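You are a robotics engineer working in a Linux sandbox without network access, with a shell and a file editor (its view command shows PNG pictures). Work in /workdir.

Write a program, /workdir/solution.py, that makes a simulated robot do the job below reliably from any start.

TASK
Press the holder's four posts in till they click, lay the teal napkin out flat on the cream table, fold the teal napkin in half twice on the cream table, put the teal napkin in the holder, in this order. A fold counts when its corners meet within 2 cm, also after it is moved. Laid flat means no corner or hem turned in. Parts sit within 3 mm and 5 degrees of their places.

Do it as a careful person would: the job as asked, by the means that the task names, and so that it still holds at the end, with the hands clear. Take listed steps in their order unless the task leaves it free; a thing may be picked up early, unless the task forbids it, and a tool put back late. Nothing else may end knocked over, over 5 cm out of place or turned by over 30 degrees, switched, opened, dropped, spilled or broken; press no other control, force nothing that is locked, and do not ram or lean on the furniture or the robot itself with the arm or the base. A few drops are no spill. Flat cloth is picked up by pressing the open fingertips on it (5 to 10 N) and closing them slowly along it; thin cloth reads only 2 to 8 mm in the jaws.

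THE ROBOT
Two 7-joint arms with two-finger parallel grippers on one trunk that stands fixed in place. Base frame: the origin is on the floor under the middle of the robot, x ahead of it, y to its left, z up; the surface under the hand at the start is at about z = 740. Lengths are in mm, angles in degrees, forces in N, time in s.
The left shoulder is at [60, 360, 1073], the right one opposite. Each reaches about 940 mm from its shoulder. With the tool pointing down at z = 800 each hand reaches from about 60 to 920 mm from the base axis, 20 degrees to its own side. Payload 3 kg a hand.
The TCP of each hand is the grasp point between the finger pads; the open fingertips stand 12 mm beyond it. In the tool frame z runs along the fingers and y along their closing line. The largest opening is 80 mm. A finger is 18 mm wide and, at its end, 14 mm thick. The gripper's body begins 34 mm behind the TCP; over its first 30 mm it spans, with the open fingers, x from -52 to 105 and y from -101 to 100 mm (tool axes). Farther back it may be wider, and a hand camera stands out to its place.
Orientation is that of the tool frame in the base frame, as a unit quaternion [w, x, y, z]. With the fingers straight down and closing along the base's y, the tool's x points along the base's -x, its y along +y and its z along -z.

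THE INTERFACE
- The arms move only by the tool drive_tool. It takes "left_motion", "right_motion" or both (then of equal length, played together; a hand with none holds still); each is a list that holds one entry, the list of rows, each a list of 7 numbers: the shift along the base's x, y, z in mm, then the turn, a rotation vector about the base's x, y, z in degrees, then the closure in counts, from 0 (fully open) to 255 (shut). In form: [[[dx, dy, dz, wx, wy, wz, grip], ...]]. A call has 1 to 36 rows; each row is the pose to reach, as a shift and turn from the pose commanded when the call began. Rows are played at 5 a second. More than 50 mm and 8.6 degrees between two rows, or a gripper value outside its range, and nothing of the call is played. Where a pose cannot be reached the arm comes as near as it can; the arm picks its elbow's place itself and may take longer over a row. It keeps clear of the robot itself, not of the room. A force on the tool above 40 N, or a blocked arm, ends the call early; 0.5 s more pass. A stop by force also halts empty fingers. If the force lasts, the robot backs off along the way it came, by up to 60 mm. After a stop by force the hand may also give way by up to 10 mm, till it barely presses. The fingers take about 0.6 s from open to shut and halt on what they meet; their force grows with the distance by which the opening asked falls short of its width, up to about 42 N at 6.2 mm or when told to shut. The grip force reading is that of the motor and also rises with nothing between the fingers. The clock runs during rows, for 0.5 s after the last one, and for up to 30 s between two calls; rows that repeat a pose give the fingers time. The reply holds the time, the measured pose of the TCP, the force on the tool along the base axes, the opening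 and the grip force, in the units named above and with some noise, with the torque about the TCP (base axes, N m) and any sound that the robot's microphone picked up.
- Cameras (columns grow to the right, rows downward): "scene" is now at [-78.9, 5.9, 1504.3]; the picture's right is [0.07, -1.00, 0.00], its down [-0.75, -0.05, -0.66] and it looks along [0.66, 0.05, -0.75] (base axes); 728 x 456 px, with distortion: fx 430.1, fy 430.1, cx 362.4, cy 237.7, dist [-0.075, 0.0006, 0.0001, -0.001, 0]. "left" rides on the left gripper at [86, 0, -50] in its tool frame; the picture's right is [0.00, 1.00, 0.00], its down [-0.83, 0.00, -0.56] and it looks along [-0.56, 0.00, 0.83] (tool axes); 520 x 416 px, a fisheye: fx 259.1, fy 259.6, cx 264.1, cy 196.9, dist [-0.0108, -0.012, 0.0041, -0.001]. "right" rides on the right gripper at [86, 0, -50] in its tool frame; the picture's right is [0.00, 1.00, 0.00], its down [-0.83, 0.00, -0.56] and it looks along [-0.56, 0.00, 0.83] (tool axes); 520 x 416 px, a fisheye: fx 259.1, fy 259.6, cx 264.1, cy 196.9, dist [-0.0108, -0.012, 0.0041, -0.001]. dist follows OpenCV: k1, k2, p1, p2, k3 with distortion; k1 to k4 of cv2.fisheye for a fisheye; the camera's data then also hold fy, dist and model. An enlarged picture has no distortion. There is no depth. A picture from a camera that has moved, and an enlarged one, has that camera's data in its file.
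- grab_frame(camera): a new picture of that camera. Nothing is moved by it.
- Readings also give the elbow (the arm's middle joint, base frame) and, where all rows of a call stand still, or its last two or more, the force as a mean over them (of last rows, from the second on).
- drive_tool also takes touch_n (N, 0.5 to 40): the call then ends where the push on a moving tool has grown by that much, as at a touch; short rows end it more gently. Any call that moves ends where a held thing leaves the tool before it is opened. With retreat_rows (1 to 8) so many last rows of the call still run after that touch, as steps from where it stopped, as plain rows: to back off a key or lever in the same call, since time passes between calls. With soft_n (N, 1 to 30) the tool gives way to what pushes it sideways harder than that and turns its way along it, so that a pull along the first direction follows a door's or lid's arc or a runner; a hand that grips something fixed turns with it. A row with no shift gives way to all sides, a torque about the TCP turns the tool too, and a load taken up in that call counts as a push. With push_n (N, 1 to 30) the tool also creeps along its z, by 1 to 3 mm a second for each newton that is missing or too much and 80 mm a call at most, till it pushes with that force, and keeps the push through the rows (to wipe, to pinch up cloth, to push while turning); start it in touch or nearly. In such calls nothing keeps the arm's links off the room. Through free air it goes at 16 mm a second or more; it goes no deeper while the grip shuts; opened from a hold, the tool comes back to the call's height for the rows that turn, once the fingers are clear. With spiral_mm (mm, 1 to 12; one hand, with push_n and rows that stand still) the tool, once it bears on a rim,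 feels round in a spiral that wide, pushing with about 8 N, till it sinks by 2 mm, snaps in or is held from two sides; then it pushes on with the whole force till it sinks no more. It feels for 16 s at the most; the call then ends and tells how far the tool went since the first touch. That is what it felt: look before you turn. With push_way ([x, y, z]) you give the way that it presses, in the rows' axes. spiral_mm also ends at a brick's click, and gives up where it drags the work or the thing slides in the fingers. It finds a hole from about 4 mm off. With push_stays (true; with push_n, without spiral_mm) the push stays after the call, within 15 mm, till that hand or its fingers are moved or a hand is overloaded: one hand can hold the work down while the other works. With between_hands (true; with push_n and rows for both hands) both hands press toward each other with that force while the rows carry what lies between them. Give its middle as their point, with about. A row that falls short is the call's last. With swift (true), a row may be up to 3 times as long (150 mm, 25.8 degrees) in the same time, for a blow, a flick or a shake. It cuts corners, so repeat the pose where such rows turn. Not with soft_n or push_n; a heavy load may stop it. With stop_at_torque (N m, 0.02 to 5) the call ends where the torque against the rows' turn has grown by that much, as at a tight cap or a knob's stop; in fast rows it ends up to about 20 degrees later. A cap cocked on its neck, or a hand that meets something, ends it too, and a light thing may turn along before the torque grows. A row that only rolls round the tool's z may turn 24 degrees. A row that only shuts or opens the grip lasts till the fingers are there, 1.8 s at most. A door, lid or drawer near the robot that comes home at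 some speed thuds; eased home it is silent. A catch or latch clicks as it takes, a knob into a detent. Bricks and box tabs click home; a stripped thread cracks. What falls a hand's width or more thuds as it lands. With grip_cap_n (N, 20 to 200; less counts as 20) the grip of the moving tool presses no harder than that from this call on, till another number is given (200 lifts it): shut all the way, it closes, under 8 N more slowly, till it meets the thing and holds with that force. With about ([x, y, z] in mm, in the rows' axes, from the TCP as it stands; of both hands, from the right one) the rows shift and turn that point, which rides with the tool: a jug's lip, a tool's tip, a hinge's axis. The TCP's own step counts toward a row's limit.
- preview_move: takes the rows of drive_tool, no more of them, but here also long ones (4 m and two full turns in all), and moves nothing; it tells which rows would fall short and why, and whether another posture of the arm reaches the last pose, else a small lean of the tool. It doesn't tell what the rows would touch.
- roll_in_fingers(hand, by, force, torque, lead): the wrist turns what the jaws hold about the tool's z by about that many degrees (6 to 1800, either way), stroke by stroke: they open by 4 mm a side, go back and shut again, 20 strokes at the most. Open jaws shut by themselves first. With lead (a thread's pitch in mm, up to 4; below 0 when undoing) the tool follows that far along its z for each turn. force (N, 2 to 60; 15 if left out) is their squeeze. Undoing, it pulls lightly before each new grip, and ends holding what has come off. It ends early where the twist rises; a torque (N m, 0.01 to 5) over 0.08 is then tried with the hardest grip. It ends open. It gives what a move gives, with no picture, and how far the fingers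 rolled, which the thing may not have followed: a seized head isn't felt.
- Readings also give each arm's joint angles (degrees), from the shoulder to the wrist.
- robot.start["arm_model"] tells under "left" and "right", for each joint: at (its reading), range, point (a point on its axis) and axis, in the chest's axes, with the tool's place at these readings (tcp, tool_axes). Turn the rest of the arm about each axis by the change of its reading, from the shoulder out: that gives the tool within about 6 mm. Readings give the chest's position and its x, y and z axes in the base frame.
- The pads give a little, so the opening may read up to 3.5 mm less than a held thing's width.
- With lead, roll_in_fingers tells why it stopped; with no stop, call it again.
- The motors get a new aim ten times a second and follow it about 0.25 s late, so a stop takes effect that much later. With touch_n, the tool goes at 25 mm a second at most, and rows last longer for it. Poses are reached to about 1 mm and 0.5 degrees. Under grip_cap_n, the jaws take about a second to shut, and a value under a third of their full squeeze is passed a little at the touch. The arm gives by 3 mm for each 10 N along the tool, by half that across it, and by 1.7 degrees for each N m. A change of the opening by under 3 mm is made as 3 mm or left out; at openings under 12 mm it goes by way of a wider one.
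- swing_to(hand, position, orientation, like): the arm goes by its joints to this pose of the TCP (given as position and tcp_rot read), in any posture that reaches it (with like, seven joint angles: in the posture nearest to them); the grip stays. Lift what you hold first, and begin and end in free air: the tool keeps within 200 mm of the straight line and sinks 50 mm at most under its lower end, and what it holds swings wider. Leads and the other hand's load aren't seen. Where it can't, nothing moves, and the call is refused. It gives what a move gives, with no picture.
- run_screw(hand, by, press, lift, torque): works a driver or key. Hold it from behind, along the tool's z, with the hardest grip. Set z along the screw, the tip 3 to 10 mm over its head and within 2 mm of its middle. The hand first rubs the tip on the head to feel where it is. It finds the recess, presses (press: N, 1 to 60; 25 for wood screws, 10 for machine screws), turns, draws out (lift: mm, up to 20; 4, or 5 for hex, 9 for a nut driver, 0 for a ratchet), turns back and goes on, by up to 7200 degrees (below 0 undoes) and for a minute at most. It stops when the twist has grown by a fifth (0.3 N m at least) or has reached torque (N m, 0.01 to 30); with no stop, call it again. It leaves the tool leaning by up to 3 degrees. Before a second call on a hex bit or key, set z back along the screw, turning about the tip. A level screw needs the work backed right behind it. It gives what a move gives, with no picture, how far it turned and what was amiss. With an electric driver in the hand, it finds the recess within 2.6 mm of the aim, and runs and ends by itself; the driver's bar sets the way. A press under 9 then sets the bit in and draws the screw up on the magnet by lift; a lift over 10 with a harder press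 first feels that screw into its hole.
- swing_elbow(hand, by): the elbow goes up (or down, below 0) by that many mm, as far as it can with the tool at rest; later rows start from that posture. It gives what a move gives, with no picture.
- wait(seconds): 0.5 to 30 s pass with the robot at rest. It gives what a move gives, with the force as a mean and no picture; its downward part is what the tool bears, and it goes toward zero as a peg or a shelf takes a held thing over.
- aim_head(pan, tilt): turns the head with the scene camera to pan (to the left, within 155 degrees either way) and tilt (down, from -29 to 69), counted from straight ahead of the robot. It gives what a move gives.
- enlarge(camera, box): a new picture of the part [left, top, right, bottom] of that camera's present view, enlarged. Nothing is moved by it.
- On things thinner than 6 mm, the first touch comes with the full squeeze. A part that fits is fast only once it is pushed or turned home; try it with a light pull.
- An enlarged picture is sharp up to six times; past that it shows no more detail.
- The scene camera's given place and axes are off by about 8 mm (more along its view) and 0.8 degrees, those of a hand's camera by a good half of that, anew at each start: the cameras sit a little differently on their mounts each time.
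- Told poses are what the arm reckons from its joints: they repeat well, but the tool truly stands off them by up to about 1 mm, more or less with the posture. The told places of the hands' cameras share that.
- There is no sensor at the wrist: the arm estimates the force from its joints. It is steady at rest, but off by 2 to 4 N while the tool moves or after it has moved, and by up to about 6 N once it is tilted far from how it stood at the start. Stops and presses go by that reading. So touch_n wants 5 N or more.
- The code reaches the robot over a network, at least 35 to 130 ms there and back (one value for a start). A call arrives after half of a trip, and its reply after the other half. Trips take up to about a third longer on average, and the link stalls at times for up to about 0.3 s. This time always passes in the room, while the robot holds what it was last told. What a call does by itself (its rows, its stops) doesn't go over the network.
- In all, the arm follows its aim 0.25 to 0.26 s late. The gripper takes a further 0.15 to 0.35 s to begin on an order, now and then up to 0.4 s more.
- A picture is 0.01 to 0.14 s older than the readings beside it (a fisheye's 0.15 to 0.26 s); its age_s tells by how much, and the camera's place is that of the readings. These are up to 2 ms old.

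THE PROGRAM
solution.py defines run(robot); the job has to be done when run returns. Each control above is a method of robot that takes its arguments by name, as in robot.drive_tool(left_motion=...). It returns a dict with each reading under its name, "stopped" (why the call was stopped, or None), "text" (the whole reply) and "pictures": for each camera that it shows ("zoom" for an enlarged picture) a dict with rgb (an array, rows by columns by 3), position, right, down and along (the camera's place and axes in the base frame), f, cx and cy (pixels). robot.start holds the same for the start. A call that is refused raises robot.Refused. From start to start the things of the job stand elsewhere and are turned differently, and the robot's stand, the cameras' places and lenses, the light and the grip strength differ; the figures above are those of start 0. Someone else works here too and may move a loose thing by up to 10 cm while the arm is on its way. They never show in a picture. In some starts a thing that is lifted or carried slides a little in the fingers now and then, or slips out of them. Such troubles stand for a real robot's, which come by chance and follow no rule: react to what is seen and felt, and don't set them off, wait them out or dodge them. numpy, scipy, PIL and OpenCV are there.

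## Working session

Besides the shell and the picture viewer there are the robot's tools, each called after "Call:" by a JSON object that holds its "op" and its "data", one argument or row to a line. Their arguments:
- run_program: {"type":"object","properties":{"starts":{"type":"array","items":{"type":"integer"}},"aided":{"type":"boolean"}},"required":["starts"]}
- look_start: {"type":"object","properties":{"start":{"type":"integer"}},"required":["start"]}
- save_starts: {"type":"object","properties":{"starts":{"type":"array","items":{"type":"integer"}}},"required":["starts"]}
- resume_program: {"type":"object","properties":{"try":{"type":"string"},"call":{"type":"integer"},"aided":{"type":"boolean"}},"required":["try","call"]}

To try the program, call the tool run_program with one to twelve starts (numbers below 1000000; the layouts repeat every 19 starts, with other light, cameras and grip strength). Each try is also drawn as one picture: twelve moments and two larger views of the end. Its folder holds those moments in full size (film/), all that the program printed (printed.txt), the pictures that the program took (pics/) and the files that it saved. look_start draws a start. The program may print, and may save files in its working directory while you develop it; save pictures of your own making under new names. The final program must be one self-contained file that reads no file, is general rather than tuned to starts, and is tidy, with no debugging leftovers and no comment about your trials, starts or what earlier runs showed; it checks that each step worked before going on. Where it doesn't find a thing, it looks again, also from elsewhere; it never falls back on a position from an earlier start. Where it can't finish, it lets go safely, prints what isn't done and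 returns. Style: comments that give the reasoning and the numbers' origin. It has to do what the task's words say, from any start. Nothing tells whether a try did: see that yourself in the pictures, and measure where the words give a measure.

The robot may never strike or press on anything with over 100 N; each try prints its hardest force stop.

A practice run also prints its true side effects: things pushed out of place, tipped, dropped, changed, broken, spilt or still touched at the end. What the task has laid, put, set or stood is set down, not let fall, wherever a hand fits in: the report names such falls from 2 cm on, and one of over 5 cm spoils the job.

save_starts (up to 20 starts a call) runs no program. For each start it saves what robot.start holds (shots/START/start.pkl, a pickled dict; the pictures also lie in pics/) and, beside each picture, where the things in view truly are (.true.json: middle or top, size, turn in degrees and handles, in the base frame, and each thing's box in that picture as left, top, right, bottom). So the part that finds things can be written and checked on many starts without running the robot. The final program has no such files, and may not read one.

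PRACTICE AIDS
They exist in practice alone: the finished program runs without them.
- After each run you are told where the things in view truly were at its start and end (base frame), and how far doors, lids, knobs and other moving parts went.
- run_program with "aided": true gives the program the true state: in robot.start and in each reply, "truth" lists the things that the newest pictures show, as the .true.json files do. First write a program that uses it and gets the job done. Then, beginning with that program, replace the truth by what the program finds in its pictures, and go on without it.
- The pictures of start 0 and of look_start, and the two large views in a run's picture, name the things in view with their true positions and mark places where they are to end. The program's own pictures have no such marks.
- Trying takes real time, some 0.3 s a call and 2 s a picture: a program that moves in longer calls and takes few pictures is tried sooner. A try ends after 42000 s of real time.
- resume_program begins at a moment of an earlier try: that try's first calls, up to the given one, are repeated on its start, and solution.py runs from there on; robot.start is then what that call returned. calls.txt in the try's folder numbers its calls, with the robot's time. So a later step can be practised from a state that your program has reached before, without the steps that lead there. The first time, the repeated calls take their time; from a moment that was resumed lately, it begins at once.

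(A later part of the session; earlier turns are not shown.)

```bash
cd /workdir; cat src/c_room.py; cat src/e_shape.py src/f_cloth.py src/z2.py
```

```text
# ---- The work place ----

PARK = {"left": Pose([430.0, 380.0, 1250.0]), "right": Pose([430.0, -330.0, 1250.0])}  # out of the head's view
PARK_JOINTS = (0, -33, 0, 124, 0, 89, 0)
TRAVEL_Z = 890.0    # a carried post's foot then clears the other posts and the crumpled napkin (about 830)
POST_JAWS = 32.0    # leaves 9 mm a side round a post
HOLDER_GRIP_Z = 792.0   # the TCP at a seated post: the hand's body is then 13 mm over the others
# The hand's body with its camera, and the wrist above it (tool axes), from the robot's description.
HAND_BODY = np.array([[x, y, z] for x, y in ((-40, -101), (-40, 101), (40, 101), (110, 25), (110, -25), (40, -101))
                      for z in (-34, -100)] + [[-55, 0, -200], [55, 0, -200], [0, 55, -200], [0, -55, -200]], float)


class Room:
    """What is known of the table and the rigid things on it, and safe ways round them."""

    def __init__(self, robot):
        self.rig = Rig(robot)
        self.cream = {}
        self.table = self.holder = self.block = None
        self.seated = set()     # the holder's holes that have their posts
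        self.home = None        # where the holder stood before it was slid anywhere

    # -- moving --

    def wall_gap(self, pose):
        """How far the hand stays inside the table's left, far and right edges, where walls and counter stand."""
        body = pose.p + HAND_BODY @ pose.rot.T
        u = heading(self.table[2])
        own = (body[:, :2] - self.table[:2]) @ np.array([u, left_of(u)]).T
        return min(TABLE_SIZE[0] / 2 - own[:, 0].max(), TABLE_SIZE[1] / 2 - np.abs(own[:, 1]).max())

    def pose_at(self, hand, p, prefer=None, turns=range(-180, 181, 5), tilts=(0,), spare=0.0):
        """A pose at p that reach and walls allow, turned and tilted as little as may be; or None."""
        prefer = bearing(hand, p) if prefer is None else prefer
        for tilt in tilts:
            poses = [tilted(p, prefer + turn, tilt) for turn in turns]
            poses = [pose for pose in poses if reaches(hand, pose, spare) and self.wall_gap(pose) > -10]
            if poses:
                return min(poses, key=lambda pose: abs(pose.yaw - prefer) - 4 * min(self.wall_gap(pose), 10))
        return None

    def travel(self, hand, goal, height=TRAVEL_Z, **options):
        """Up, across and down to a pose. False if the hand was stopped or fell short."""
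        start = self.rig.pose(hand)
        way = [goal]
        if goal.p[2] < height:
            way.insert(0, goal.at_height(height))
        if start.p[2] < height - 3:
            way.insert(0, start.at_height(height))
        if dist(start.p[:2], goal.p[:2]) < 25 and abs(start.yaw - goal.yaw) < 10:
            way = [goal]
        reply = self.rig.follow({hand: way}, **options)
        self.mind_elbow(hand)
        return not reply["stopped"] and dist(self.rig.pose(hand).p, goal.p) < 8

    def mind_elbow(self, hand):
        """Untwists the left arm when its elbow, some 70 mm thick, strays toward the wall."""
        if hand == "left" and self.rig.now["left_elbow"][1] > self.table[1] + TABLE_SIZE[1] / 2 - 115:
            pose, joints = self.rig.pose(hand), list(self.rig.now["left_joint angles"])
            joints[0], joints[2] = -bearing(hand, pose.p), 0.0
            self.rig.swing(hand, pose, joints)

    def park(self, hands=HANDS):
        """Takes the hands out of the head's view; by the joints, which also resets the elbows."""
        away = {h: self.rig.pose(h) for h in hands if dist(self.rig.pose(h).p, PARK[h].p) > 10}
        # Such a swing may sink by 50 mm.
        low = {h: pose.at_height(TRAVEL_Z + 55) for h, pose in away.items() if pose.p[2] < TRAVEL_Z + 50}
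        if low:
            self.rig.go(low)
        for hand in away:
            self.rig.swing(hand, PARK[hand], PARK_JOINTS)

    def settle(self, hand, goal):
        """Takes out the millimetre or two by which a long move ends off its goal."""
        for _ in range(3):
            if dist(self.rig.pose(hand).p, goal.p) > 0.5:
                self.rig.go({hand: goal}, rest=1)

    # -- looking --

    def look_closely(self, outline):
        """An enlarged view from the head of that outline on the table."""
        return self.rig.enlarge(self.look("scene"), [at(p, TABLE_Z) for p in outline])

    def look(self, camera):
        view = self.rig.look(camera)
        if camera not in self.cream:
            # Before the table is found: the part ahead of the robot that any table it works at covers.
            area = (placed(rectangle(450, 750), (675, 75, 0)) if self.table is None
                    else placed(rectangle(*TABLE_SIZE), self.table))
            self.cream[camera] = cream_of(view, area)
        return view

    def find_things(self):
        """Table, holder and block from the head's camera, turning the head if one is missing."""
        for pan, tilt in ((8, 44), (20, 52), (-8, 52), (8, 36)):
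            if dist(self.rig.now["head pan, tilt"], (pan, tilt)) > 1:
                self.rig.note(self.rig.robot.aim_head(pan=pan, tilt=tilt))
            view, cream = self.look("scene"), self.cream["scene"]
            table = find_table(view, cream)
            holder = None if table is None else find_holder(view, cream, table)
            block = None if holder is None else find_block(view, cream, table, holder)
            if block is not None:
                self.table, self.holder, self.block = table, holder, block
                return view
        raise Trouble("the table, the holder or the posts' block was not found")

    def survey(self):
        """Finds the things, and the cameras' mount errors from the holder's holes seen from several sides."""
        self.park()
        scene = self.find_things()
        sightings = []

        def sight(camera, view):
            holder = find_holder(view, self.cream[camera], self.table)
            if holder is not None:
                holder[2] = self.holder[2] + wrap(holder[2] - self.holder[2], 90)
                if dist(holder[:2], self.holder[:2]) < 60:
                    sightings.extend((camera, view.picture, k, view.project(at(place, HOLDER_Z)))
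                                     for k, place in holes_in(view, holder).items())

        sight("scene", self.rig.enlarge(scene, [at(p, HOLDER_Z) for p in placed(rectangle(400, 400), self.holder)]))
        for hand in HANDS:
            away = heading(bearing(hand, self.holder))
            short = max(0.0, dist(self.holder[:2], SHOULDER[hand][:2]) - 720)
            spot = self.holder[:2] - away * short
            spot[1] = max(spot[1], self.table[1] - TABLE_SIZE[1] / 2 + 150)
            for turn, z in ((40, 950), (-35, 1000), (-115, 1000)):
                self.travel(hand, Pose(at(spot, z), angle_of(away) + turn * SIDE[hand], away * min(short / 8, 15)), rest=1)
                sight(hand, self.look(hand))
            self.park([hand])
        if min(sum(s[0] == camera for s in sightings) for camera in self.rig.mount) < 3:
            return False
        mounts, holder = fit_mounts(sightings, self.holder)
        self.rig.mount.update(mounts)
        self.find_things()
        if dist(holder[:2], self.holder[:2]) < 8:
            self.holder = holder
        return True

    def refind_holder(self):
        """The holder's pose anew from the head, with its holes keeping their numbers."""
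        self.park()
        holder = find_holder(self.look("scene"), self.cream["scene"], self.table)
        if holder is None:
            raise Trouble("the holder is no longer to be seen")
        holder[2] = self.holder[2] + wrap(holder[2] - self.holder[2], 90)
        self.holder = holder

    def refind_block(self):
        """The block's pose anew from the head, unless the closer look before still agrees with that."""
        self.park()
        block = find_block(self.look("scene"), self.cream["scene"], self.table, self.holder)
        if block is not None and dist(block[:2], self.block[:2]) > 18:
            self.block = np.r_[block[:2], self.block[2] + wrap(block[2] - self.block[2], 180)]

    def grip_post(self, hand, pose, foot_z):
        """Shuts the jaws on the upright post near that pose, after a last look; False if it isn't there."""
        self.travel(hand, pose.at_height(foot_z + POST_LENGTH + 47), opening=POST_JAWS, rest=1)
        place, score = find_upright_post(self.look(hand), self.cream[hand], pose.p, foot_z, 16.0)
        if score < POST_SEEN:
            return False
        pose = Pose(at(place, pose.p[2]), pose.yaw, pose.lean)
        above = pose.at_height(foot_z + POST_LENGTH + TIP + 6)
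        self.rig.go({hand: above})
        self.settle(hand, above)
        self.rig.go({hand: pose}, touch_n=8)
        if self.rig.pose(hand).p[2] < above.p[2] - 15:     # past the post's top, so it is between the fingers
            self.settle(hand, pose)
            self.rig.set_jaws([hand], 0.0, rows=2)
        log("  grip", hand, pose, "w", self.rig.width(hand), "t", self.rig.now["time_s"])  # DEV
        if not self.holds_post(hand):
            self.let_go_post(hand)
        return self.holds_post(hand)

    def holds_post(self, hand):
        return abs(self.rig.width(hand) - 2 * POST_RADIUS) < 3.0

    def let_go_post(self, hand):
        self.rig.set_jaws([hand], POST_JAWS, rows=3)
        self.rig.go({hand: self.rig.pose(hand).at_height(TRAVEL_Z)}, speed=150)

    def slide_holder(self, goal, near=10.0, square=5.0):
        """Slides the holder by a seated post to within `near` mm and `square` degrees of a pose."""
        for _ in range(6):
            self.refind_holder()
            self.home = self.holder if self.home is None else self.home
            log("  slide: holder", self.holder, "goal", goal, devtruth(self.rig, "napkin holder"), "t", self.rig.now["time_s"])  # DEV
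            if dist(self.holder[:2], goal[:2]) < near and abs(self.holder[2] - goal[2]) < square:
                return True
            move = next(filter(None, (self.holder_move(hand, self.holder + part * (goal - self.holder))
                                      for part in (1.0, 0.5) for hand in HANDS[::-1])), None)
            if move is None:
                return False
            hand, start, end = move
            if self.grip_post(hand, start, POST_FOOT_Z):
                self.rig.go({hand: end}, speed=60)
                log("    slid", start, end, self.rig.force(hand), self.rig.now[hand + "_ft_torque"])  # DEV
                self.let_go_post(hand)
        return False

    def holder_move(self, hand, goal):
        """(hand, pose at a post, pose at that post's goal), or None.

        A round post turns in the jaws under about 0.25 N m, so the one is taken about which the
        table's friction has the least moment: in line with the shift, or off it to suit the turn.
        """
        shift, turn = goal[:2] - self.holder[:2], goal[2] - self.holder[2]
        spin = 103.0 ** 2 * math.radians(turn)      # friction acts 103 mm from such a square's middle on average

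        def moment(k):
            arms = [placed(HOLES[k], pose) - pose[:2] for pose in (self.holder, goal)]
            return max(abs(spin - left_of(arm) @ shift) for arm in arms)

        for k in sorted(self.seated, key=moment):
            here, there = (at(placed(HOLES[k], pose), HOLDER_GRIP_Z) for pose in (self.holder, goal))
            for swing in sorted(range(-100, 101, 10), key=abs):
                yaw = bearing(hand, here) + swing - turn / 2
                ends = Pose(here, yaw), Pose(there, yaw + turn)
                if all(reaches(hand, pose, 5.0) and self.wall_gap(pose) > 5 for pose in ends):
                    return (hand, *ends)
        return None

    def sight_block(self):
        """The block's exact pose from close by; if it has been moved, the head finds it again."""
        for _ in range(3):
            spot = at(self.block, 915.0)
            spot[1] = min(spot[1], self.table[1] + TABLE_SIZE[1] / 2 - 115)
            spot[:2] = within_reach("left", spot, 750.0)
            along = wrap(self.block[2], 180)
            pose = self.pose_at("left", spot, along, tilts=(0, -15))
            if pose is not None and self.travel("left", pose, rest=1):
                view, cream = self.look("left"), self.cream["left"]
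                rough = find_block(view, cream, self.table, self.holder)
                if rough is not None:
                    rough[2] = self.block[2] + wrap(rough[2] - self.block[2], 180)
                    exact = refine_block(view, cream, rough)
                    near = dist(rough[:2], self.block[:2]) < 40
                    self.block = rough if exact is None else exact
                    if exact is not None and near:
                        return
                    continue
            self.refind_block()
        raise Trouble("the posts' block could not be made out")

    def teal_on_table(self, view, camera, chart):
        """The chart's cells where this view shows the napkin."""
        teal = view.sample(chart.grid(TABLE_Z + 1), tints(view, self.cream[camera]))[..., 0] < -0.15
        return teal & seen(view, chart.grid(TABLE_Z)) & chart.mask(placed(rectangle(*TABLE_SIZE), self.table))

    def level_at(self, p):
        """The height of what lies under a place: the holder's top or the table's."""
        outline = placed(rectangle(HOLDER_SIDE, HOLDER_SIDE), self.holder).astype(np.float32)
        return HOLDER_Z if cv2.pointPolygonTest(outline, (float(p[0]), float(p[1])), False) > 0 else TABLE_Z

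    def free_table(self, chart):
        """The chart's cells of the table that the holder and the block leave free."""
        return (chart.mask(placed(rectangle(*TABLE_SIZE), self.table))
                & ~chart.mask(placed(rectangle(HOLDER_SIDE, HOLDER_SIDE), self.holder))
                & ~chart.mask(placed(rectangle(*BLOCK_SIZE), self.block)))


def within_reach(hand, p, radius):
    """The level place nearest to p that lies within that radius of the hand's shoulder."""
    out = np.asarray(p[:2]) - SHOULDER[hand][:2]
    return SHOULDER[hand][:2] + unit(out) * min(np.linalg.norm(out), radius)
# ---- Making out the napkin ----

NAPKIN = 360.0


class Outline:
    """The napkin's outline in one view, as it would lie at one height."""

    def __init__(self, view, cream, chart, allowed, level=TABLE_Z + 2):
        self.view, self.chart, self.level = view, chart, level
        grid = chart.grid(level)
        self.colours = view.sample(grid, tints(view, cream))
        self.known = seen(view, grid) & allowed
        teal = ((self.colours[..., 0] < -0.15) & self.known).astype(np.uint8)
        # Closing by 14 mm bridges the pale lines of its pattern.
        size = 2 * round(7 / chart.step) + 1
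        teal = cv2.morphologyEx(teal, cv2.MORPH_CLOSE, cv2.getStructuringElement(cv2.MORPH_ELLIPSE, (size, size)))
        contours = cv2.findContours(teal, cv2.RETR_EXTERNAL, cv2.CHAIN_APPROX_NONE)[0]
        self.area, self.points = 0.0, np.zeros((0, 2))
        if contours:
            contour = max(contours, key=cv2.contourArea)
            self.area = cv2.contourArea(contour) * chart.step ** 2
            points = ndimage.gaussian_filter1d(chart.places(contour[:, 0]), 1.5, axis=0, mode="wrap")
            way = np.r_[0, np.cumsum(np.linalg.norm(np.roll(points, -1, 0) - points, axis=1))]
            marks = np.arange(0, way[-1], 2.0)
            self.points = np.c_[[np.interp(marks, way[:-1], column, period=way[-1]) for column in points.T]].T
        self.mask = chart.mask(self.points) if self.area else teal > 0

    @property
    def middle(self):
        return self.chart.places(np.argwhere(self.mask).mean(0)[::-1])

    def tips(self):
        """(place, outward angle, opening angle) of the outline's points, judged over 40 mm to each side."""
        back, ahead = np.roll(self.points, 20, 0) - self.points, np.roll(self.points, -20, 0) - self.points
        back, ahead = (v / np.linalg.norm(v, axis=1, keepdims=True) for v in (back, ahead))
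        turn = np.degrees(np.arctan2(ahead[:, 0] * back[:, 1] - ahead[:, 1] * back[:, 0], np.sum(ahead * back, 1)))
        opening = (turn * np.sign(cv2.contourArea(self.points.astype(np.float32), True))) % 360
        sharp = (opening == ndimage.minimum_filter1d(opening, 25, mode="wrap")) & (opening < 140)
        return [(self.points[i], angle_of(-back[i] - ahead[i]), opening[i]) for i in np.flatnonzero(sharp)]
# ---- Handling cloth ----

PINCH_JAWS = 30.0
PINCH_PUSH = 7.0
TOUCH_Z = TABLE_Z + TIP     # the TCP with the fingertips on the table
HOVER_Z = 850.0
HANG_Z = 1160.0


class Hands:
    """Pinches, carries and lets go of the napkin."""

    def __init__(self, room):
        self.room, self.rig = room, room.rig

    def footprint(self, pose):
        return cv2.convexHull((pose.p + HAND_BODY @ pose.rot.T)[:, :2].astype(np.float32))

    def clear(self, hand, pose):
        """Whether a hand may stand there: within reach, and off the walls and the holder's posts."""
        if not reaches(hand, pose) or self.room.wall_gap(pose) < 0:
            return False
        if pose.p[2] > HOLDER_GRIP_Z:
            return True
        fingers = placed(rectangle(24, PINCH_JAWS + 34), (*pose.p[:2], pose.yaw)).astype(np.float32)
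        if any(cv2.intersectConvexConvex(fingers, placed(rectangle(*size), where).astype(np.float32))[0] > 0
               for size, where in ((BLOCK_SIZE, self.room.block), ((HOLDER_SIDE,) * 2, self.room.holder))):
            return False
        return all(cv2.pointPolygonTest(self.footprint(pose), tuple(map(float, post)), True) < -14
                   for post in placed(HOLES, self.room.holder))

    def apart(self, poses):
        """Whether two hands keep 15 mm between them."""
        a, b = (self.footprint(pose) for pose in poses)
        return all(cv2.pointPolygonTest(one, tuple(map(float, p)), True) < -15
                   for one, other in ((a, b), (b, a))
                   for t in (0, 0.25, 0.5, 0.75) for p in (other + t * (np.roll(other, 1, 0) - other))[:, 0])

    def stances(self, hand, place, angle):
        """(cost, pose) of the ways to pinch at a place with the jaws closing across that angle, cheapest first."""
        out = []
        for turn in (0, 15, -15, 30, -30, 50, -50, 70, -70, 90):
            for half in range(-2, 3):
                yaw = wrap(angle, 180) + turn + 180 * half
                for tilt in (0, 12, -15, -28):
                    pose = tilted(at(place, TOUCH_Z), yaw, tilt)
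                    if self.clear(hand, pose):
                        out.append((abs(turn) + abs(tilt) + 0.1 * abs(yaw - bearing(hand, place)), pose))
                        break
        return sorted(out, key=lambda option: option[0])

    def holds(self, hand):
        return self.rig.width(hand) > 0.5

    def hover(self, poses, jaws=PINCH_JAWS):
        ways = {h: [pose.at_height(max(min(self.rig.pose(h).p[2], 1000.0), TRAVEL_Z)), pose.at_height(HOVER_Z)]
                for h, pose in poses.items()}
        return not self.rig.follow(ways, speed=225, opening=jaws, rest=1)["stopped"]

    def pinch(self, poses, push=PINCH_PUSH):
        self.rig.go({h: pose.moved(22 * UP) for h, pose in poses.items()}, speed=150)
        for hand, pose in poses.items():
            self.rig.go({hand: pose.moved(-3 * UP)}, touch_n=6)
            self.rig.set_jaws([hand], self.rig.opening[hand], rest=3, push_n=push, push_way=STRAIGHT_DOWN)
            z, f = self.rig.pose(hand).p[2], self.rig.force(hand)  # DEV
            self.rig.set_jaws([hand], 0.0, rows=7, rest=2, push_n=push, push_way=STRAIGHT_DOWN)
            log("  pinch", hand, pose, "z", z, "F", f, "->", self.rig.pose(hand).p, "w", self.rig.width(hand), "t", self.rig.now["time_s"])  # DEV
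        self.rig.go({h: self.rig.pose(h).moved(15 * UP) for h in poses}, speed=60)
        return all(map(self.holds, poses))

    def let_go(self, hands, jaws=40.0):
        self.rig.set_jaws(hands, jaws, rows=3)
        self.rig.follow({h: [self.rig.pose(h).moved(30 * UP), self.rig.pose(h).at_height(TRAVEL_Z + 55)] for h in hands},
                        speed=130)
SAVED=[]
def nap(rig):
    t=rig.now.get('truth') or []; t=t['things'] if isinstance(t,dict) else t
    return next((x for x in t if x['name']=='teal napkin'),None)
def see(room,tag):
    room.park()
    v=room.look_closely(placed(rectangle(620,640),(room.x0,room.y0,0)))
    chart=Chart(room.table,np.array([345.,495.]),1.5)
    o=Outline(v,room.cream['scene'],chart,np.ones(chart.shape,bool))
    n=nap(room.rig)
    SAVED.append(dict(tag=tag,picture=v.picture,mount=room.rig.mount['scene'],cream=room.cream['scene'],truth=n,table=room.table,holder=room.holder,block=room.block))
    pickle.dump(SAVED,open('seen.pkl','wb'))
    log('SEE',tag,'area',round(o.area/NAPKIN**2,3),devtruth(room.rig,'teal napkin'),'t',room.rig.now['time_s'])
    return o,n
def zone(room):
    low=placed(rectangle(270,270),room.holder)[:,1].max(); high=placed(rectangle(*BLOCK_SIZE),room.block)[:,1].min()
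    room.y0=min(low+270,max((low+high)/2,high-225)); room.near=room.table[0]-345
    room.far=min(60+math.sqrt(765**2-(room.y0-160+360)**2),780); room.x0=room.far-150
def pair_poses(hands,tips,inset=30):
    tips=sorted(tips,key=lambda t:-t[0][1]); best=None
    for order in (tips,tips[::-1]):
        line=angle_of(order[0][0]-order[1][0])
        if not -10<wrap(line-90)+90<190: continue
        opts=[]
        for h,t in zip(HANDS,order):
            d=wrap(t[1]-(line if h=='left' else line+180)); swing=wrap(90-line)+np.clip(d,-45,45)-d
            opts.append([(c,p,p.yaw+swing) for c,p in hands.stances(h,t[0]-inset*heading(t[1]),t[1]) if all(reaches(h,Pose([x,hands.room.y0+SIDE[h]*160,900],p.yaw+swing)) for x in (400,700))][:8])
        for a in opts[0]:
            for b in opts[1]:
                if (best is None or a[0]+b[0]<best[0]) and hands.apart([a[1],b[1]]): best=(a[0]+b[0],{'left':a[1],'right':b[1]},{'left':a[2],'right':b[2]})
    return best
def spread(room,hands,poses,yaws):
    rig=room.rig
    hands.hover(poses); [rig.look(h) for h in poses]
    if not hands.pinch(poses): hands.let_go(HANDS); return
    gap=dist(poses['left'].p,poses['right'].p)
    def both(x,z,g): return {h:Pose([x,room.y0+SIDE[h]*g/2,z],yaws[h]) for h in HANDS}
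    xs=max(room.near-30,330); xh=max(room.near+90,450)
    up={h:rig.pose(h).at_height(950) for h in HANDS}
    rig.follow({h:[up[h],both(xh,HANG_Z,gap-10)[h]] for h in HANDS},rest=2)
    for _ in range(3):
        rig.go(both(xh,HANG_Z,520),touch_n=7,speed=25)
        rig.wait(0.5); f=[rig.force(h)[1] for h in HANDS]; gap=dist(rig.pose('left').p,rig.pose('right').p)
        log('  stretch',round(gap),f,[rig.width(h) for h in HANDS])
        if f[1]-f[0]>8 or gap>515: break
    gap-=12
    rig.go(both(xh,HANG_Z,gap),speed=60); rig.look('scene')
    way=[both(xs,HANG_Z-20,gap),both(xs+30,TOUCH_Z+330,gap),both(room.far-70,TOUCH_Z+45,gap),both(room.far,TOUCH_Z+6,gap)]
    while not all(hands.clear(h,p) for h,p in way[-1].items()) and way[-1]['left'].p[0]>600:
        for k in (-1,-2): way[k]={h:p.moved([-10,0,0]) for h,p in way[k].items()}
    rig.go(way[0],speed=100,rest=3)
    rig.follow({h:[w[h] for w in way[1:]] for h in HANDS},speed=130,rest=1)
    log('  laid',[rig.pose(h) for h in HANDS],[rig.width(h) for h in HANDS],[rig.force(h) for h in HANDS])
    hands.let_go(HANDS)
def flatten(room,hands):
    for r in range(6):
        o,n=see(room,f'round{r}')
        if n['lies_open']>0.97: return o,n
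        tips=o.tips(); C=np.array(n['own_corners'])
        match={k:t for k in range(4) for t in tips if dist(t[0],C[k,:2])<16 and C[k,2]<760 and not any(dist(C[j],C[k])<35 for j in range(4) if j!=k)}
        best=None
        for k in range(4):
            if k in match and (k+1)%4 in match and r>0:
                p=pair_poses(hands,[match[k],match[(k+1)%4]])
                if p:
                    c=p[0]-0.2*(p[1]['left'].p[0]+p[1]['right'].p[0])+0.5*abs(angle_of(p[1]['left'].p-p[1]['right'].p)-90)
                    if best is None or c<best[0]: best=(c,*p[1:],'adjacent')
        if best is None:
            for a,b in sorted(((a,b) for i,a in enumerate(tips) for b in tips[:i]),key=lambda ab:-dist(ab[0][0],ab[1][0])+0.5*(ab[0][2]+ab[1][2])):
                p=pair_poses(hands,[a,b])
                if p: best=(*p,'far tips'); break
        if best is None: log('no pair'); return None,None
        log(' choice',best[3],list(match))
        spread(room,hands,best[1],best[2])
    o,n=see(room,'last')
    return (o,n) if n['lies_open']>0.97 else (None,None)
def run(robot):
    t0=time.time()
    room=Room(robot); hands=Hands(room)
    try:
        ok=room.survey() or room.survey()
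        log('survey',ok,room.table,room.holder,room.block,room.rig.now['time_s'])
        Posts(room).run()
        log('posts done',room.rig.now['time_s'])
        aside=np.array([np.clip(room.holder[0],room.table[0]-195,660), room.table[1]-495+142, 90*round(room.holder[2]/90)])
        room.refind_block(); print('aside',room.slide_holder(aside),round(time.time()-t0), room.rig.now['time_s'])
        pickle.dump(dict(mount=room.rig.mount,cream=room.cream,table=room.table,holder=room.holder,block=room.block,home=room.home,seated=room.seated),open('state.pkl','wb'))
        zone(room); log('zone',room.y0,room.near,room.far)
        flatten(room,hands)
    except Trouble as e:
        print('trouble',e)
    room.park(); room.look('scene')
    print(room.seated, round(time.time()-t0), room.rig.now['time_s'])
```

```bash
cd /workdir; cat src/b_vision.py; cat src/dev.py src/lg.sh src/sheet.py /tmp/ed.py
```

```text
# ---- The things, as measured on them ----
TABLE_SIZE = (690.0, 990.0)
HOLDER_SIDE, HOLDER_Z = 270.0, 758.0
HOLES = 121.0 * np.array([[1, 0], [0, 1], [-1, 0], [0, -1]])   # one in the middle of each side
HOLE_RADIUS = 7.3
BLOCK_SIZE, BLOCK_Z = (200.0, 40.0), 758.0
SEATS = np.array([[-75.0, 0], [-25, 0], [25, 0], [75, 0]])     # the posts' places in the block
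POST_RADIUS, POST_LENGTH, POST_FOOT_Z = 7.0, 69.0, 744.0       # block and holder take 14 mm of it
BALL_RADIUS = 7.6                                              # a post ends in a ball at its top
POST_SEEN = 0.35                                               # posts score 0.5 to 0.8, bare table under 0.2
# The cameras' mount errors by the description: degrees, then mm, most along the view.
MOUNT_SPREAD = {camera: share * np.array([0.8, 0.8, 0.8, 8.0, 8.0, 20.0])
                for camera, share in (("scene", 1.0), ("left", 0.6), ("right", 0.6))}


# ---- Finding the rigid things ----

def tints(view, cream=np.zeros(3), blur=0.7):
    """Log red/green, log green/blue and log brightness, each less the table's own value.

    Ratios hardly change in shadow, and taking the table as zero removes a camera's
    colour cast. In the first, teal is under -0.3, beech near 0.17, the holder near 0.35.
    """
    logs = np.log(cv2.GaussianBlur(view.rgb.astype(np.float32), (0, 0), blur) + 4.0)
    out = np.dstack([logs[..., 0] - logs[..., 1], logs[..., 1] - logs[..., 2], logs[..., 1]])
    return (out - cream).astype(np.float32)


def seen(view, points, margin=4):
    """Which points fall into the picture; a hand camera's own fingers and dark rim are left out."""
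    uv = view.project(points)
    inside = np.all((uv > margin) & (uv < view.size - margin), axis=-1)
    if view.picture.get("model") == "fisheye":
        xy = (uv - view.middle) / view.focal
        # The fingertips begin 0.25 rad under the axis; the lens is dark beyond 1.05 rad.
        inside &= (xy[..., 1] < 0.24) & (np.linalg.norm(xy, axis=-1) < 1.0)
    return inside


def cream_of(view, area):
    """The table's tints in this camera: it fills most of that area, so the median is its own."""
    chart = Chart(np.mean(area, 0), 500.0, 8.0)
    grid = chart.grid(TABLE_Z)
    return np.median(view.sample(grid, tints(view))[chart.mask(area) & seen(view, grid)], axis=0)


def best_rectangle(chart, score, size, angles, rim=0.0):
    """The pose at which a rectangle covers the most score, and its mean score there.

    With a rim, the score in a band that wide round it counts against it.
    """
    best = (-np.inf, None)
    half = math.ceil((math.hypot(*size) / 2 + 1.5 * rim) / chart.step) * chart.step
    stencil = Chart((0, 0), half, chart.step)
    for angle in angles:
        inner = stencil.mask(placed(rectangle(*size), (0, 0, angle)))
        band = stencil.mask(placed(rectangle(size[0] + 2 * rim, size[1] + 2 * rim), (0, 0, angle))) & ~inner
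        kernel = inner / inner.sum() - band / max(band.sum(), 1)
        fit = cv2.filter2D(score.astype(np.float32), -1, kernel.astype(np.float32), borderType=cv2.BORDER_CONSTANT)
        _, value, _, cell = cv2.minMaxLoc(fit)
        if value > best[0]:
            best = (value, np.array([*chart.places(cell), angle]))
    return best[1], best[0]


def find_table(view, cream):
    chart = Chart((680.0, 50.0), np.array([560.0, 680.0]), 4.0)
    t = view.sample(chart.grid(TABLE_Z), tints(view, cream, 1.2))
    # The walls are yellower by 0.3, the counter is bluer by 0.12, the table's front is darker.
    top = (np.abs(t[..., 0]) < 0.06) & (t[..., 1] > -0.075) & (t[..., 1] < 0.12) & (t[..., 2] > -0.3)
    pose, share = best_rectangle(chart, top, TABLE_SIZE, np.arange(-8.0, 8.1, 1.0))
    return pose if share > 0.5 else None


def box_edges(view, feature, pose, size, top_z, reach, light=None):
    """Points (place, side) of a flat box's outline, where the feature falls off outward."""
    corners = placed(rectangle(*size), pose)
    steps = np.arange(-reach, reach + 0.01, 0.25)
    found = []
    for side in range(4):
        a, b = corners[side], corners[(side + 1) % 4]
        out = -left_of(unit(b - a))
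        # Where the camera sees the side face, the outline is that face's lower edge. A dark face runs
        # into its shadow there, so with `light` given the step from the top to the face is taken.
        slant = (view.eye[:2] - a) @ out / (view.eye[2] - top_z)
        image, z = (light, top_z) if light is not None and slant > 0.2 else (feature, TABLE_Z if slant > 0 else top_z)
        count = int(dist(a, b) / 4)
        feet = a + np.linspace(0.08, 0.92, count)[:, None] * (b - a)
        lines = feet[:, None] + steps[:, None] * out
        lines = np.dstack([lines, np.full(lines.shape[:2], z)])
        fall = -ndimage.gaussian_filter1d(view.sample(lines, image), 3.0, order=1, mode="nearest")
        fall = ndimage.uniform_filter1d(fall, 3, axis=0)
        for row, i in enumerate(fall.argmax(1)):
            if 0 < i < len(steps) - 1 and fall[row, i] > 0.012 and seen(view, lines[row, i]):
                found.append((lines[row, i, :2], side))
    return found


def fit_box(view, feature, pose, size, top_z, reaches, slack, light=None):
    """A flat box's pose from its outline, and how many points of each side lie within `slack` of it."""
    for reach in reaches:
        edges = box_edges(view, feature, pose, size, top_z, reach, light)
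        if len(edges) < 30:
            return pose, np.zeros(4, int)
        points, sides = np.array([e[0] for e in edges]), np.array([e[1] for e in edges])
        halves = np.where(sides % 2 == 0, size[1], size[0]) / 2

        def misfit(q):
            outward = np.array([heading(q[2] - 90 + 90 * s) for s in range(4)])[sides]
            return np.sum((points - q[:2]) * outward, axis=1) - halves

        pose = optimize.least_squares(misfit, pose, loss="soft_l1", f_scale=slack / 2).x
        fit = optimize.least_squares(misfit, pose, loss="cauchy", f_scale=slack / 2)
        pose = fit.x
    return pose, np.bincount(sides[np.abs(fit.fun) < slack], minlength=4)


def find_holder(view, cream, table):
    """The holder's pose, or None. Glare gives parts of it the table's tint, so its outline decides."""
    chart = Chart(table, np.array([370.0, 520.0]), 3.0)
    grid = chart.grid(HOLDER_Z - 5)
    t = tints(view, cream)
    wood = np.clip(np.minimum(t[..., 0] / 0.2, 0.2 - t[..., 2] / 0.4), 0, 1)
    score = view.sample(grid, wood) * (seen(view, grid) & chart.mask(placed(rectangle(*TABLE_SIZE), table)))
    pose, share = best_rectangle(chart, score, (HOLDER_SIDE,) * 2, np.arange(-45.0, 45.0, 2.0), 20.0)
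    if share < 0.3:
        return None
    outline = np.clip((t[..., 0] - 0.6 * t[..., 2]) / 0.5, 0, 1) * (t[..., 0] > -0.1)
    pose, counts = fit_box(view, outline, pose, (HOLDER_SIDE,) * 2, HOLDER_Z, (28.0, 12.0, 8.0), 4.0, t[..., 2])
    log("   holder", pose, round(share, 2), counts)  # DEV
    return pose if min(counts[0] + counts[2], counts[1] + counts[3]) >= 20 else None


def find_hole(view, guess, reach):
    """The middle of the dark hole within `reach` of a guess, or None."""
    if not seen(view, at(guess, HOLDER_Z), 12):
        return None
    chart = Chart(guess, reach + 15.0, 0.5)
    light = np.log(view.sample(chart.grid(HOLDER_Z)).astype(np.float32).mean(2) + 6.0)
    radius = np.hypot(*(np.indices((51, 51)) - 25)) * chart.step
    disc, ring = radius < HOLE_RADIUS - 1, (radius > HOLE_RADIUS + 1.5) & (radius < 12.5)
    contrast = cv2.filter2D(light, -1, (ring / ring.sum() - disc / disc.sum()).astype(np.float32))
    contrast[np.linalg.norm(chart.grid(0)[..., :2] - guess[:2], axis=-1) > reach] = 0
    _, value, _, cell = cv2.minMaxLoc(contrast)
    if value < 0.25:
        return None
    # The rim is where it gets lighter outward; a circle through it is not misled by a shiny bottom.
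    spokes = np.array([heading(a) for a in range(0, 360, 12)])
    steps = np.arange(3.0, 11.6, 0.25)
    rays = chart.places(cell) + spokes[:, None] * steps[:, None]
    profile = view.sample(np.dstack([rays, np.full(rays.shape[:2], HOLDER_Z)]), view.rgb.astype(np.float32)).mean(2)
    rim = rays[np.arange(len(spokes)), ndimage.gaussian_filter1d(profile, 3.0, order=1, mode="nearest").argmax(1)]
    fit = optimize.least_squares(lambda c: np.linalg.norm(rim - c[:2], axis=1) - c[2],
                                 [*chart.places(cell), HOLE_RADIUS], loss="cauchy", f_scale=0.4)
    return fit.x[:2] if abs(fit.x[2] - HOLE_RADIUS) < 1.3 and np.median(np.abs(fit.fun)) < 0.7 else None


def holes_in(view, holder):
    """{number: place} of the holes that this view shows; nothing unless three or more form the holder's pattern."""
    found = {k: find_hole(view, guess, 15.0) for k, guess in enumerate(placed(HOLES, holder))}
    found = {k: place for k, place in found.items() if place is not None}
    if len(found) < 3:
        return {}
    # As complex numbers the places are shift + turn * pattern; a camera's error changes the scale a little.
    pattern = np.c_[np.ones(len(found)), HOLES[list(found)] @ [1, 1j]]
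    places = np.array(list(found.values())) @ [1, 1j]
    misfit = pattern @ np.linalg.lstsq(pattern, places, rcond=None)[0] - places
    return found if np.abs(misfit).max() < 2.5 else {}


def fit_mounts(sightings, holder):
    """The cameras' mount errors and the holder's pose from (camera, picture, hole, pixel) sightings."""
    cameras = sorted({s[0] for s in sightings})

    def misfit(x):
        holes = placed(HOLES, x[:3])
        errors = {c: x[3 + 6 * i:9 + 6 * i] for i, c in enumerate(cameras)}
        # The told poses are good to about 0.7 mm, which weighs the holes against the spreads.
        out = [(View(picture, errors[c]).on_level(pixel, HOLDER_Z)[0] - holes[k]) / 0.7
               for c, picture, k, pixel in sightings]
        return np.concatenate(out + [errors[c] / MOUNT_SPREAD[c] for c in cameras])

    fit = optimize.least_squares(misfit, np.r_[holder, np.zeros(6 * len(cameras))], loss="soft_l1", f_scale=2.0)
    log("   mounts", {c: fit.x[3 + 6 * i:9 + 6 * i] for i, c in enumerate(cameras)}, "rms", round(0.7 * np.sqrt(np.mean(fit.fun[:2 * len(sightings)] ** 2)), 2), "n", len(sightings), "holder", fit.x[:3])  # DEV
    return {c: fit.x[3 + 6 * i:9 + 6 * i] for i, c in enumerate(cameras)}, fit.x[:3]


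def post_contrast(view, colours, feet, axes, sunk=0.0, shown=52.0):
    """How well posts with these feet and axes (n by 3) fit, `sunk` deep in a hole, with shafts `shown` so far up.

    One score each for the two sides, the ball and the foot: beech inside, another colour outside.
    """
    def units(v):
        return v / np.linalg.norm(v, axis=-1, keepdims=True)

    sight = units(feet + POST_LENGTH / 2 * axes - view.eye)
    across = units(np.cross(axes, sight))
    over = np.cross(sight, across)
    rim = np.cross(axes, across) * np.where(np.sum(axes * sight, 1, keepdims=True) < 0, 1, -1)
    arc = np.array([heading(a) for a in np.linspace(20, 160, 10)])
    # Each mark: its place along the axis, across it, over it and on the foot's rim; its way out across and over.
    marks = np.array([(t, side * POST_RADIUS, 0, 0, side, 0) for side in (-1, 1) for t in np.linspace(sunk + 2, shown, 10)]
                     + [(POST_LENGTH - BALL_RADIUS, BALL_RADIUS * c, BALL_RADIUS * s, 0, c, s) for c, s in arc]
                     + [(sunk, POST_RADIUS * c, 0, POST_RADIUS * s, 0.5 * c, -1) for c, s in arc])
    places = feet[:, None] + marks[:, :4] @ np.stack([axes, across, over, rim], 1)
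    outward = units(marks[:, 4:] @ np.stack([across, over], 1))
    inside, outside = (view.sample(places + s * outward, colours) for s in (-1.2, 1.2))
    step = np.linalg.norm((inside - outside) * [3, 3, 1], axis=-1)
    step = step / (step + 0.5) * np.clip(inside[..., 0] / 0.1, 0, 1) * seen(view, places)
    return step.reshape(-1, 4, 10).mean(2)


def find_upright_post(view, cream, guess, foot_z, reach):
    """The place of the upright post that fits best within `reach` of a guess, and its score."""
    colours, sunk = tints(view, cream), HOLDER_Z - foot_z if foot_z > TABLE_Z else 0.0
    place, best = np.asarray(guess[:2], float), []
    # The last word is the foot's: the camera's mount was measured at that distance, not at the ball's.
    for half, step, parts in ((reach, 1.0, [0, 1, 2, 3]), (3.0, 0.25, [0, 1, 3])):
        feet = Chart(place, half, step).grid(foot_z).reshape(-1, 3)
        score = post_contrast(view, colours, feet, np.tile(UP, (len(feet), 1)), sunk)[:, parts].prod(1)
        place = feet[score.argmax(), :2]
        best.append(score.max() ** (1 / len(parts)))
    log("   post", place, "score", np.round(best, 2).tolist())  # DEV
    return place, best[0]


def find_foot(view, cream, guess):
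    """The place of a held post's foot on the holder, and its score. The fingers hide the post from 20 mm up."""
    colours, place = tints(view, cream), guess
    for half, step in ((16.0, 1.0), (2.0, 0.2)):
        feet = Chart(place, half, step).grid(HOLDER_Z).reshape(-1, 3)
        score = post_contrast(view, colours, feet, np.tile(UP, (len(feet), 1)), shown=12.0)[:, [0, 1, 3]].prod(1)
        place = feet[score.argmax(), :2]
    return place, score.max() ** (1 / 3)


def yellowness(colours):
    """How much yellower than the table a colour is for its brightness: lit beech 0.15 to 0.25, all else under 0."""
    return colours[..., 1] + 0.55 * np.minimum(colours[..., 2], 0)


def find_lying_post(view, cream, guess, level):
    """The pose (middle, angle from foot to ball) of the post lying near a guessed one, and its score."""
    colours, pose = tints(view, cream), guess
    for half, step, turns in ((18.0, 1.5, range(-12, 13, 4)), (2.0, 0.5, range(-3, 4))):
        middles = Chart(pose, half, step).grid(level + POST_RADIUS).reshape(-1, 3)
        angles = [pose[2] + turn + flip for turn in turns for flip in (0, 180)]
        axes = [np.tile(at(heading(angle), 0), (len(middles), 1)) for angle in angles]
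        score = np.array([post_contrast(view, colours, middles - POST_LENGTH / 2 * a, a).prod(1) for a in axes])
        i, k = np.unravel_index(score.argmax(), score.shape)
        pose = np.r_[middles[k, :2], angles[i]]
    strip = placed(np.dstack(np.meshgrid(np.arange(-30, 30.1, 0.5), np.arange(-7, 7.1, 0.5))), pose)
    strip = view.sample(np.dstack([strip, np.full(strip.shape[:2], level + POST_RADIUS)]), colours)
    # The ball's end is the one with the neck, a crease 12 mm in from the end.
    crease = np.linalg.norm(ndimage.gaussian_filter(strip, (2, 2, 0), order=(0, 2, 0)).mean(0), axis=-1)
    if crease[9:27].max() > crease[-27:-9].max():
        pose[2] += 180
    log("   lying", pose, round(score.max() ** 0.25, 2), "crease", round(crease[9:27].max() * 1000, 1), round(crease[-27:-9].max() * 1000, 1), "yellow", round(float(np.median(yellowness(strip))), 2))  # DEV
    return pose, score.max() ** 0.25 * (np.median(yellowness(strip)) > 0.05)


def find_beech_bar(view, cream, table, known):
    """The pose of the post-sized patch of beech outside the known things (sets of points), or None."""
    chart = Chart(table, np.array([345.0, 495.0]), 2.0)
    grid = chart.grid(TABLE_Z + 12)
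    score = np.clip(yellowness(view.sample(grid, tints(view, cream))) / 0.1 - 0.3, 0, 1)
    score *= seen(view, grid) & chart.mask(placed(rectangle(TABLE_SIZE[0] - 24, TABLE_SIZE[1] - 30), table))
    for points in known:
        shade = view.eye + (points - view.eye) * (grid[0, 0, 2] - view.eye[2]) / (points[:, 2:] - view.eye[2])
        hull = cv2.convexHull(shade[:, :2].astype(np.float32))[:, 0]
        score[ndimage.binary_dilation(chart.mask(hull), iterations=4)] = 0
    pose, share = best_rectangle(chart, score, (60.0, 12.0), np.arange(0.0, 180.0, 7.5), 12.0)
    log("   bar", pose, round(share, 2))  # DEV
    return pose if share > 0.3 else None


def beech_map(view, cream):
    """How like beech each pixel is, 0 to 1. Shadows on the table are tinted too, but darker for it."""
    t = tints(view, cream)
    return np.clip((t[..., 0] + 0.5 * t[..., 1] + 0.22 * np.minimum(t[..., 2], 0)) / 0.2, 0, 1) * (t[..., 0] < 0.42)


def find_block(view, cream, table, holder):
    chart = Chart(table, np.array([360.0, 510.0]), 2.5)
    grid = chart.grid(BLOCK_Z - 6)
    free = chart.mask(placed(rectangle(TABLE_SIZE[0] - 8, TABLE_SIZE[1] - 8), table)) & seen(view, grid)
    free &= ~chart.mask(placed(rectangle(HOLDER_SIDE + 24, HOLDER_SIDE + 24), holder))
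    score = view.sample(grid, beech_map(view, cream)) * free
    pose, share = best_rectangle(chart, score, BLOCK_SIZE, np.arange(-90.0, 90.0, 3.0), 14.0)
    return pose if share > 0.35 else None


def refine_block(view, cream, pose):
    """The block's pose from its outline in a close view, or None if the outline isn't there."""
    pose, counts = fit_box(view, beech_map(view, cream), pose, BLOCK_SIZE, BLOCK_Z, (12.0, 5.0, 3.0), 1.2)
    log("   block", pose, counts)  # DEV
    return pose if counts.sum() >= 35 and counts[1] + counts[3] >= 3 else None
import sys,glob,json,pickle,os
sys.path.insert(0,'/workdir/src')
import numpy as np, cv2
def load_mod():
    import types
    m=types.ModuleType('sol')
    src='\n'.join(open(p).read() for p in sorted(glob.glob('/workdir/src/[a-y]_*.py')))
    open('/tmp/sol_dev.py','w').write(src)
    exec(compile(src,'/tmp/sol_dev.py','exec'),m.__dict__); m.log=lambda *a: (print(*a) if os.environ.get('V') else None)
    return m
def pic(path):
    path=path[:-4] if path.endswith('.png') else path
    p=json.load(open(path+'.json'))
    for k in ('position','right','down','along','dist'):
        if k in p: p[k]=np.array(p[k],float)
    p['rgb']=cv2.imread(path+'.png')[...,::-1].copy(); return p
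def sheet(ims,cols,W=None,name='a'):
    out=[]
    for im in ims:
        im=np.asarray(im)
        if im.dtype==bool: im=im.astype(np.uint8)*255
        if im.ndim==2: im=np.dstack([im]*3)
        im=np.clip(im,0,255).astype(np.uint8)
        if W: im=cv2.resize(im,None,fx=W/im.shape[1],fy=W/im.shape[1],interpolation=cv2.INTER_AREA)
        out.append(im)
    H=max(i.shape[0] for i in out); Wd=max(i.shape[1] for i in out)
    o=np.zeros((H*((len(out)+cols-1)//cols),Wd*cols,3),np.uint8)
    for k,im in enumerate(out): o[k//cols*H:k//cols*H+im.shape[0],k%cols*Wd:k%cols*Wd+im.shape[1]]=im
    cv2.imwrite(f'/workdir/v/{name}.png',o[...,::-1])
from layouts import layout, rect
import re
def mounts(d):
    l=[x for x in open(d+'/log.txt') if 'mounts' in x][0]
    return {c:np.array([float(v) for v in re.findall(r'-?[\d.]+',s)]) for c,s in re.findall(r"'(\w+)': array\(\[([^\]]*)\]",l)}
#!/bin/bash
# usage: lg.sh RUNDIR [sed range | -N for tail] [width] [extra grep -v]
f() { grep -v "   holder \[\|mounts\|   block \[\|   post \[\|as was asked\|   bar \|   lying \[${4:+\|$4}" $1/log.txt | sed 's/; the commanded pose.*{/ {/; s/stopped in //; s/ lean \[ *-\?0\.[0-9]* *-\?0\.[0-9]* *\]//g; s/np.float64//g; s/array//g; s/\.0\b//g; s/  */ /g' | cut -c1-${3:-150}; }
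if [[ $2 == -* ]]; then f "$@" | tail $2; else f "$@" | sed -n "${2:-1,40}p"; fi
import sys,glob,cv2,numpy as np,os
# usage: sheet.py runglob cols width [filters...]
run=sys.argv[1]; cols=int(sys.argv[2]); W=int(sys.argv[3]); flt=sys.argv[4:]
fs=[]
for d in sorted(glob.glob(f'/workdir/runs/{run}*') if '_start' not in run else glob.glob(f'/workdir/runs/{run}')):
    fs+=sorted(glob.glob(d+'/pics/*.png'))+sorted(f for f in glob.glob(d+'/*.png')+glob.glob(d+'/*/*.png')+glob.glob(d+'/*.jpg') if 'film' not in f and '/pics/' not in f)
fs=[f for f in fs if '/pics/000_' not in f]
def ok(f):
    b=os.path.basename(f)
    for x in flt:
        if '-' in x and x.replace('-','').isdigit():
            lo,hi=map(int,x.split('-')); n=b.split('_')[0]
            if n.isdigit() and lo<=int(n)<=hi and '/pics/' in f: return True
        elif x in b: return True
    return not flt
fs=[f for f in fs if ok(f)]
ims=[cv2.imread(f) for f in fs]
A=float(os.environ.get('A',.8))
H=max(int(i.shape[0]*min(W/i.shape[1],W*A/i.shape[0])) for i in ims)+1
out=[]
for f,im in zip(fs,ims):
    s=min(W/im.shape[1],W*A/im.shape[0]); im=cv2.resize(im,None,fx=s,fy=s,interpolation=cv2.INTER_AREA)
    if '/pics/' in f: im=np.clip(255*(im/255.)**.75,0,255).astype(np.uint8)
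    o=np.zeros((H,W,3),np.uint8); o[:im.shape[0],:im.shape[1]]=im[:H,:W]
    cv2.putText(o,f.split('/')[3].split('start')[-1]+':'+os.path.basename(f)[:-4],(3,14),0,.45,(0,255,255),1); out.append(o)
while len(out)%cols: out.append(out[0]*0)
cv2.imwrite('/workdir/v/a.png',np.vstack([np.hstack(out[k:k+cols]) for k in range(0,len(out),cols)]))
print(len(fs),'pictures')
def sub(path, old, new, cnt=1):
    t=open(path).read()
    assert t.count(old)>=1, (path, old[:60])
    open(path,'w').write(t.replace(old,new) if cnt==0 else t.replace(old,new,cnt))
def between(path, a, b, new):
    t=open(path).read(); i=t.index(a); j=t.index(b,i) if b else len(t)
    open(path,'w').write(t[:i]+new+t[j:])
A,B,C,D,E_,F,G=['/workdir/src/%s.py'%n for n in('a_core','b_vision','c_room','d_posts','e_shape','f_cloth','g_main')]
```

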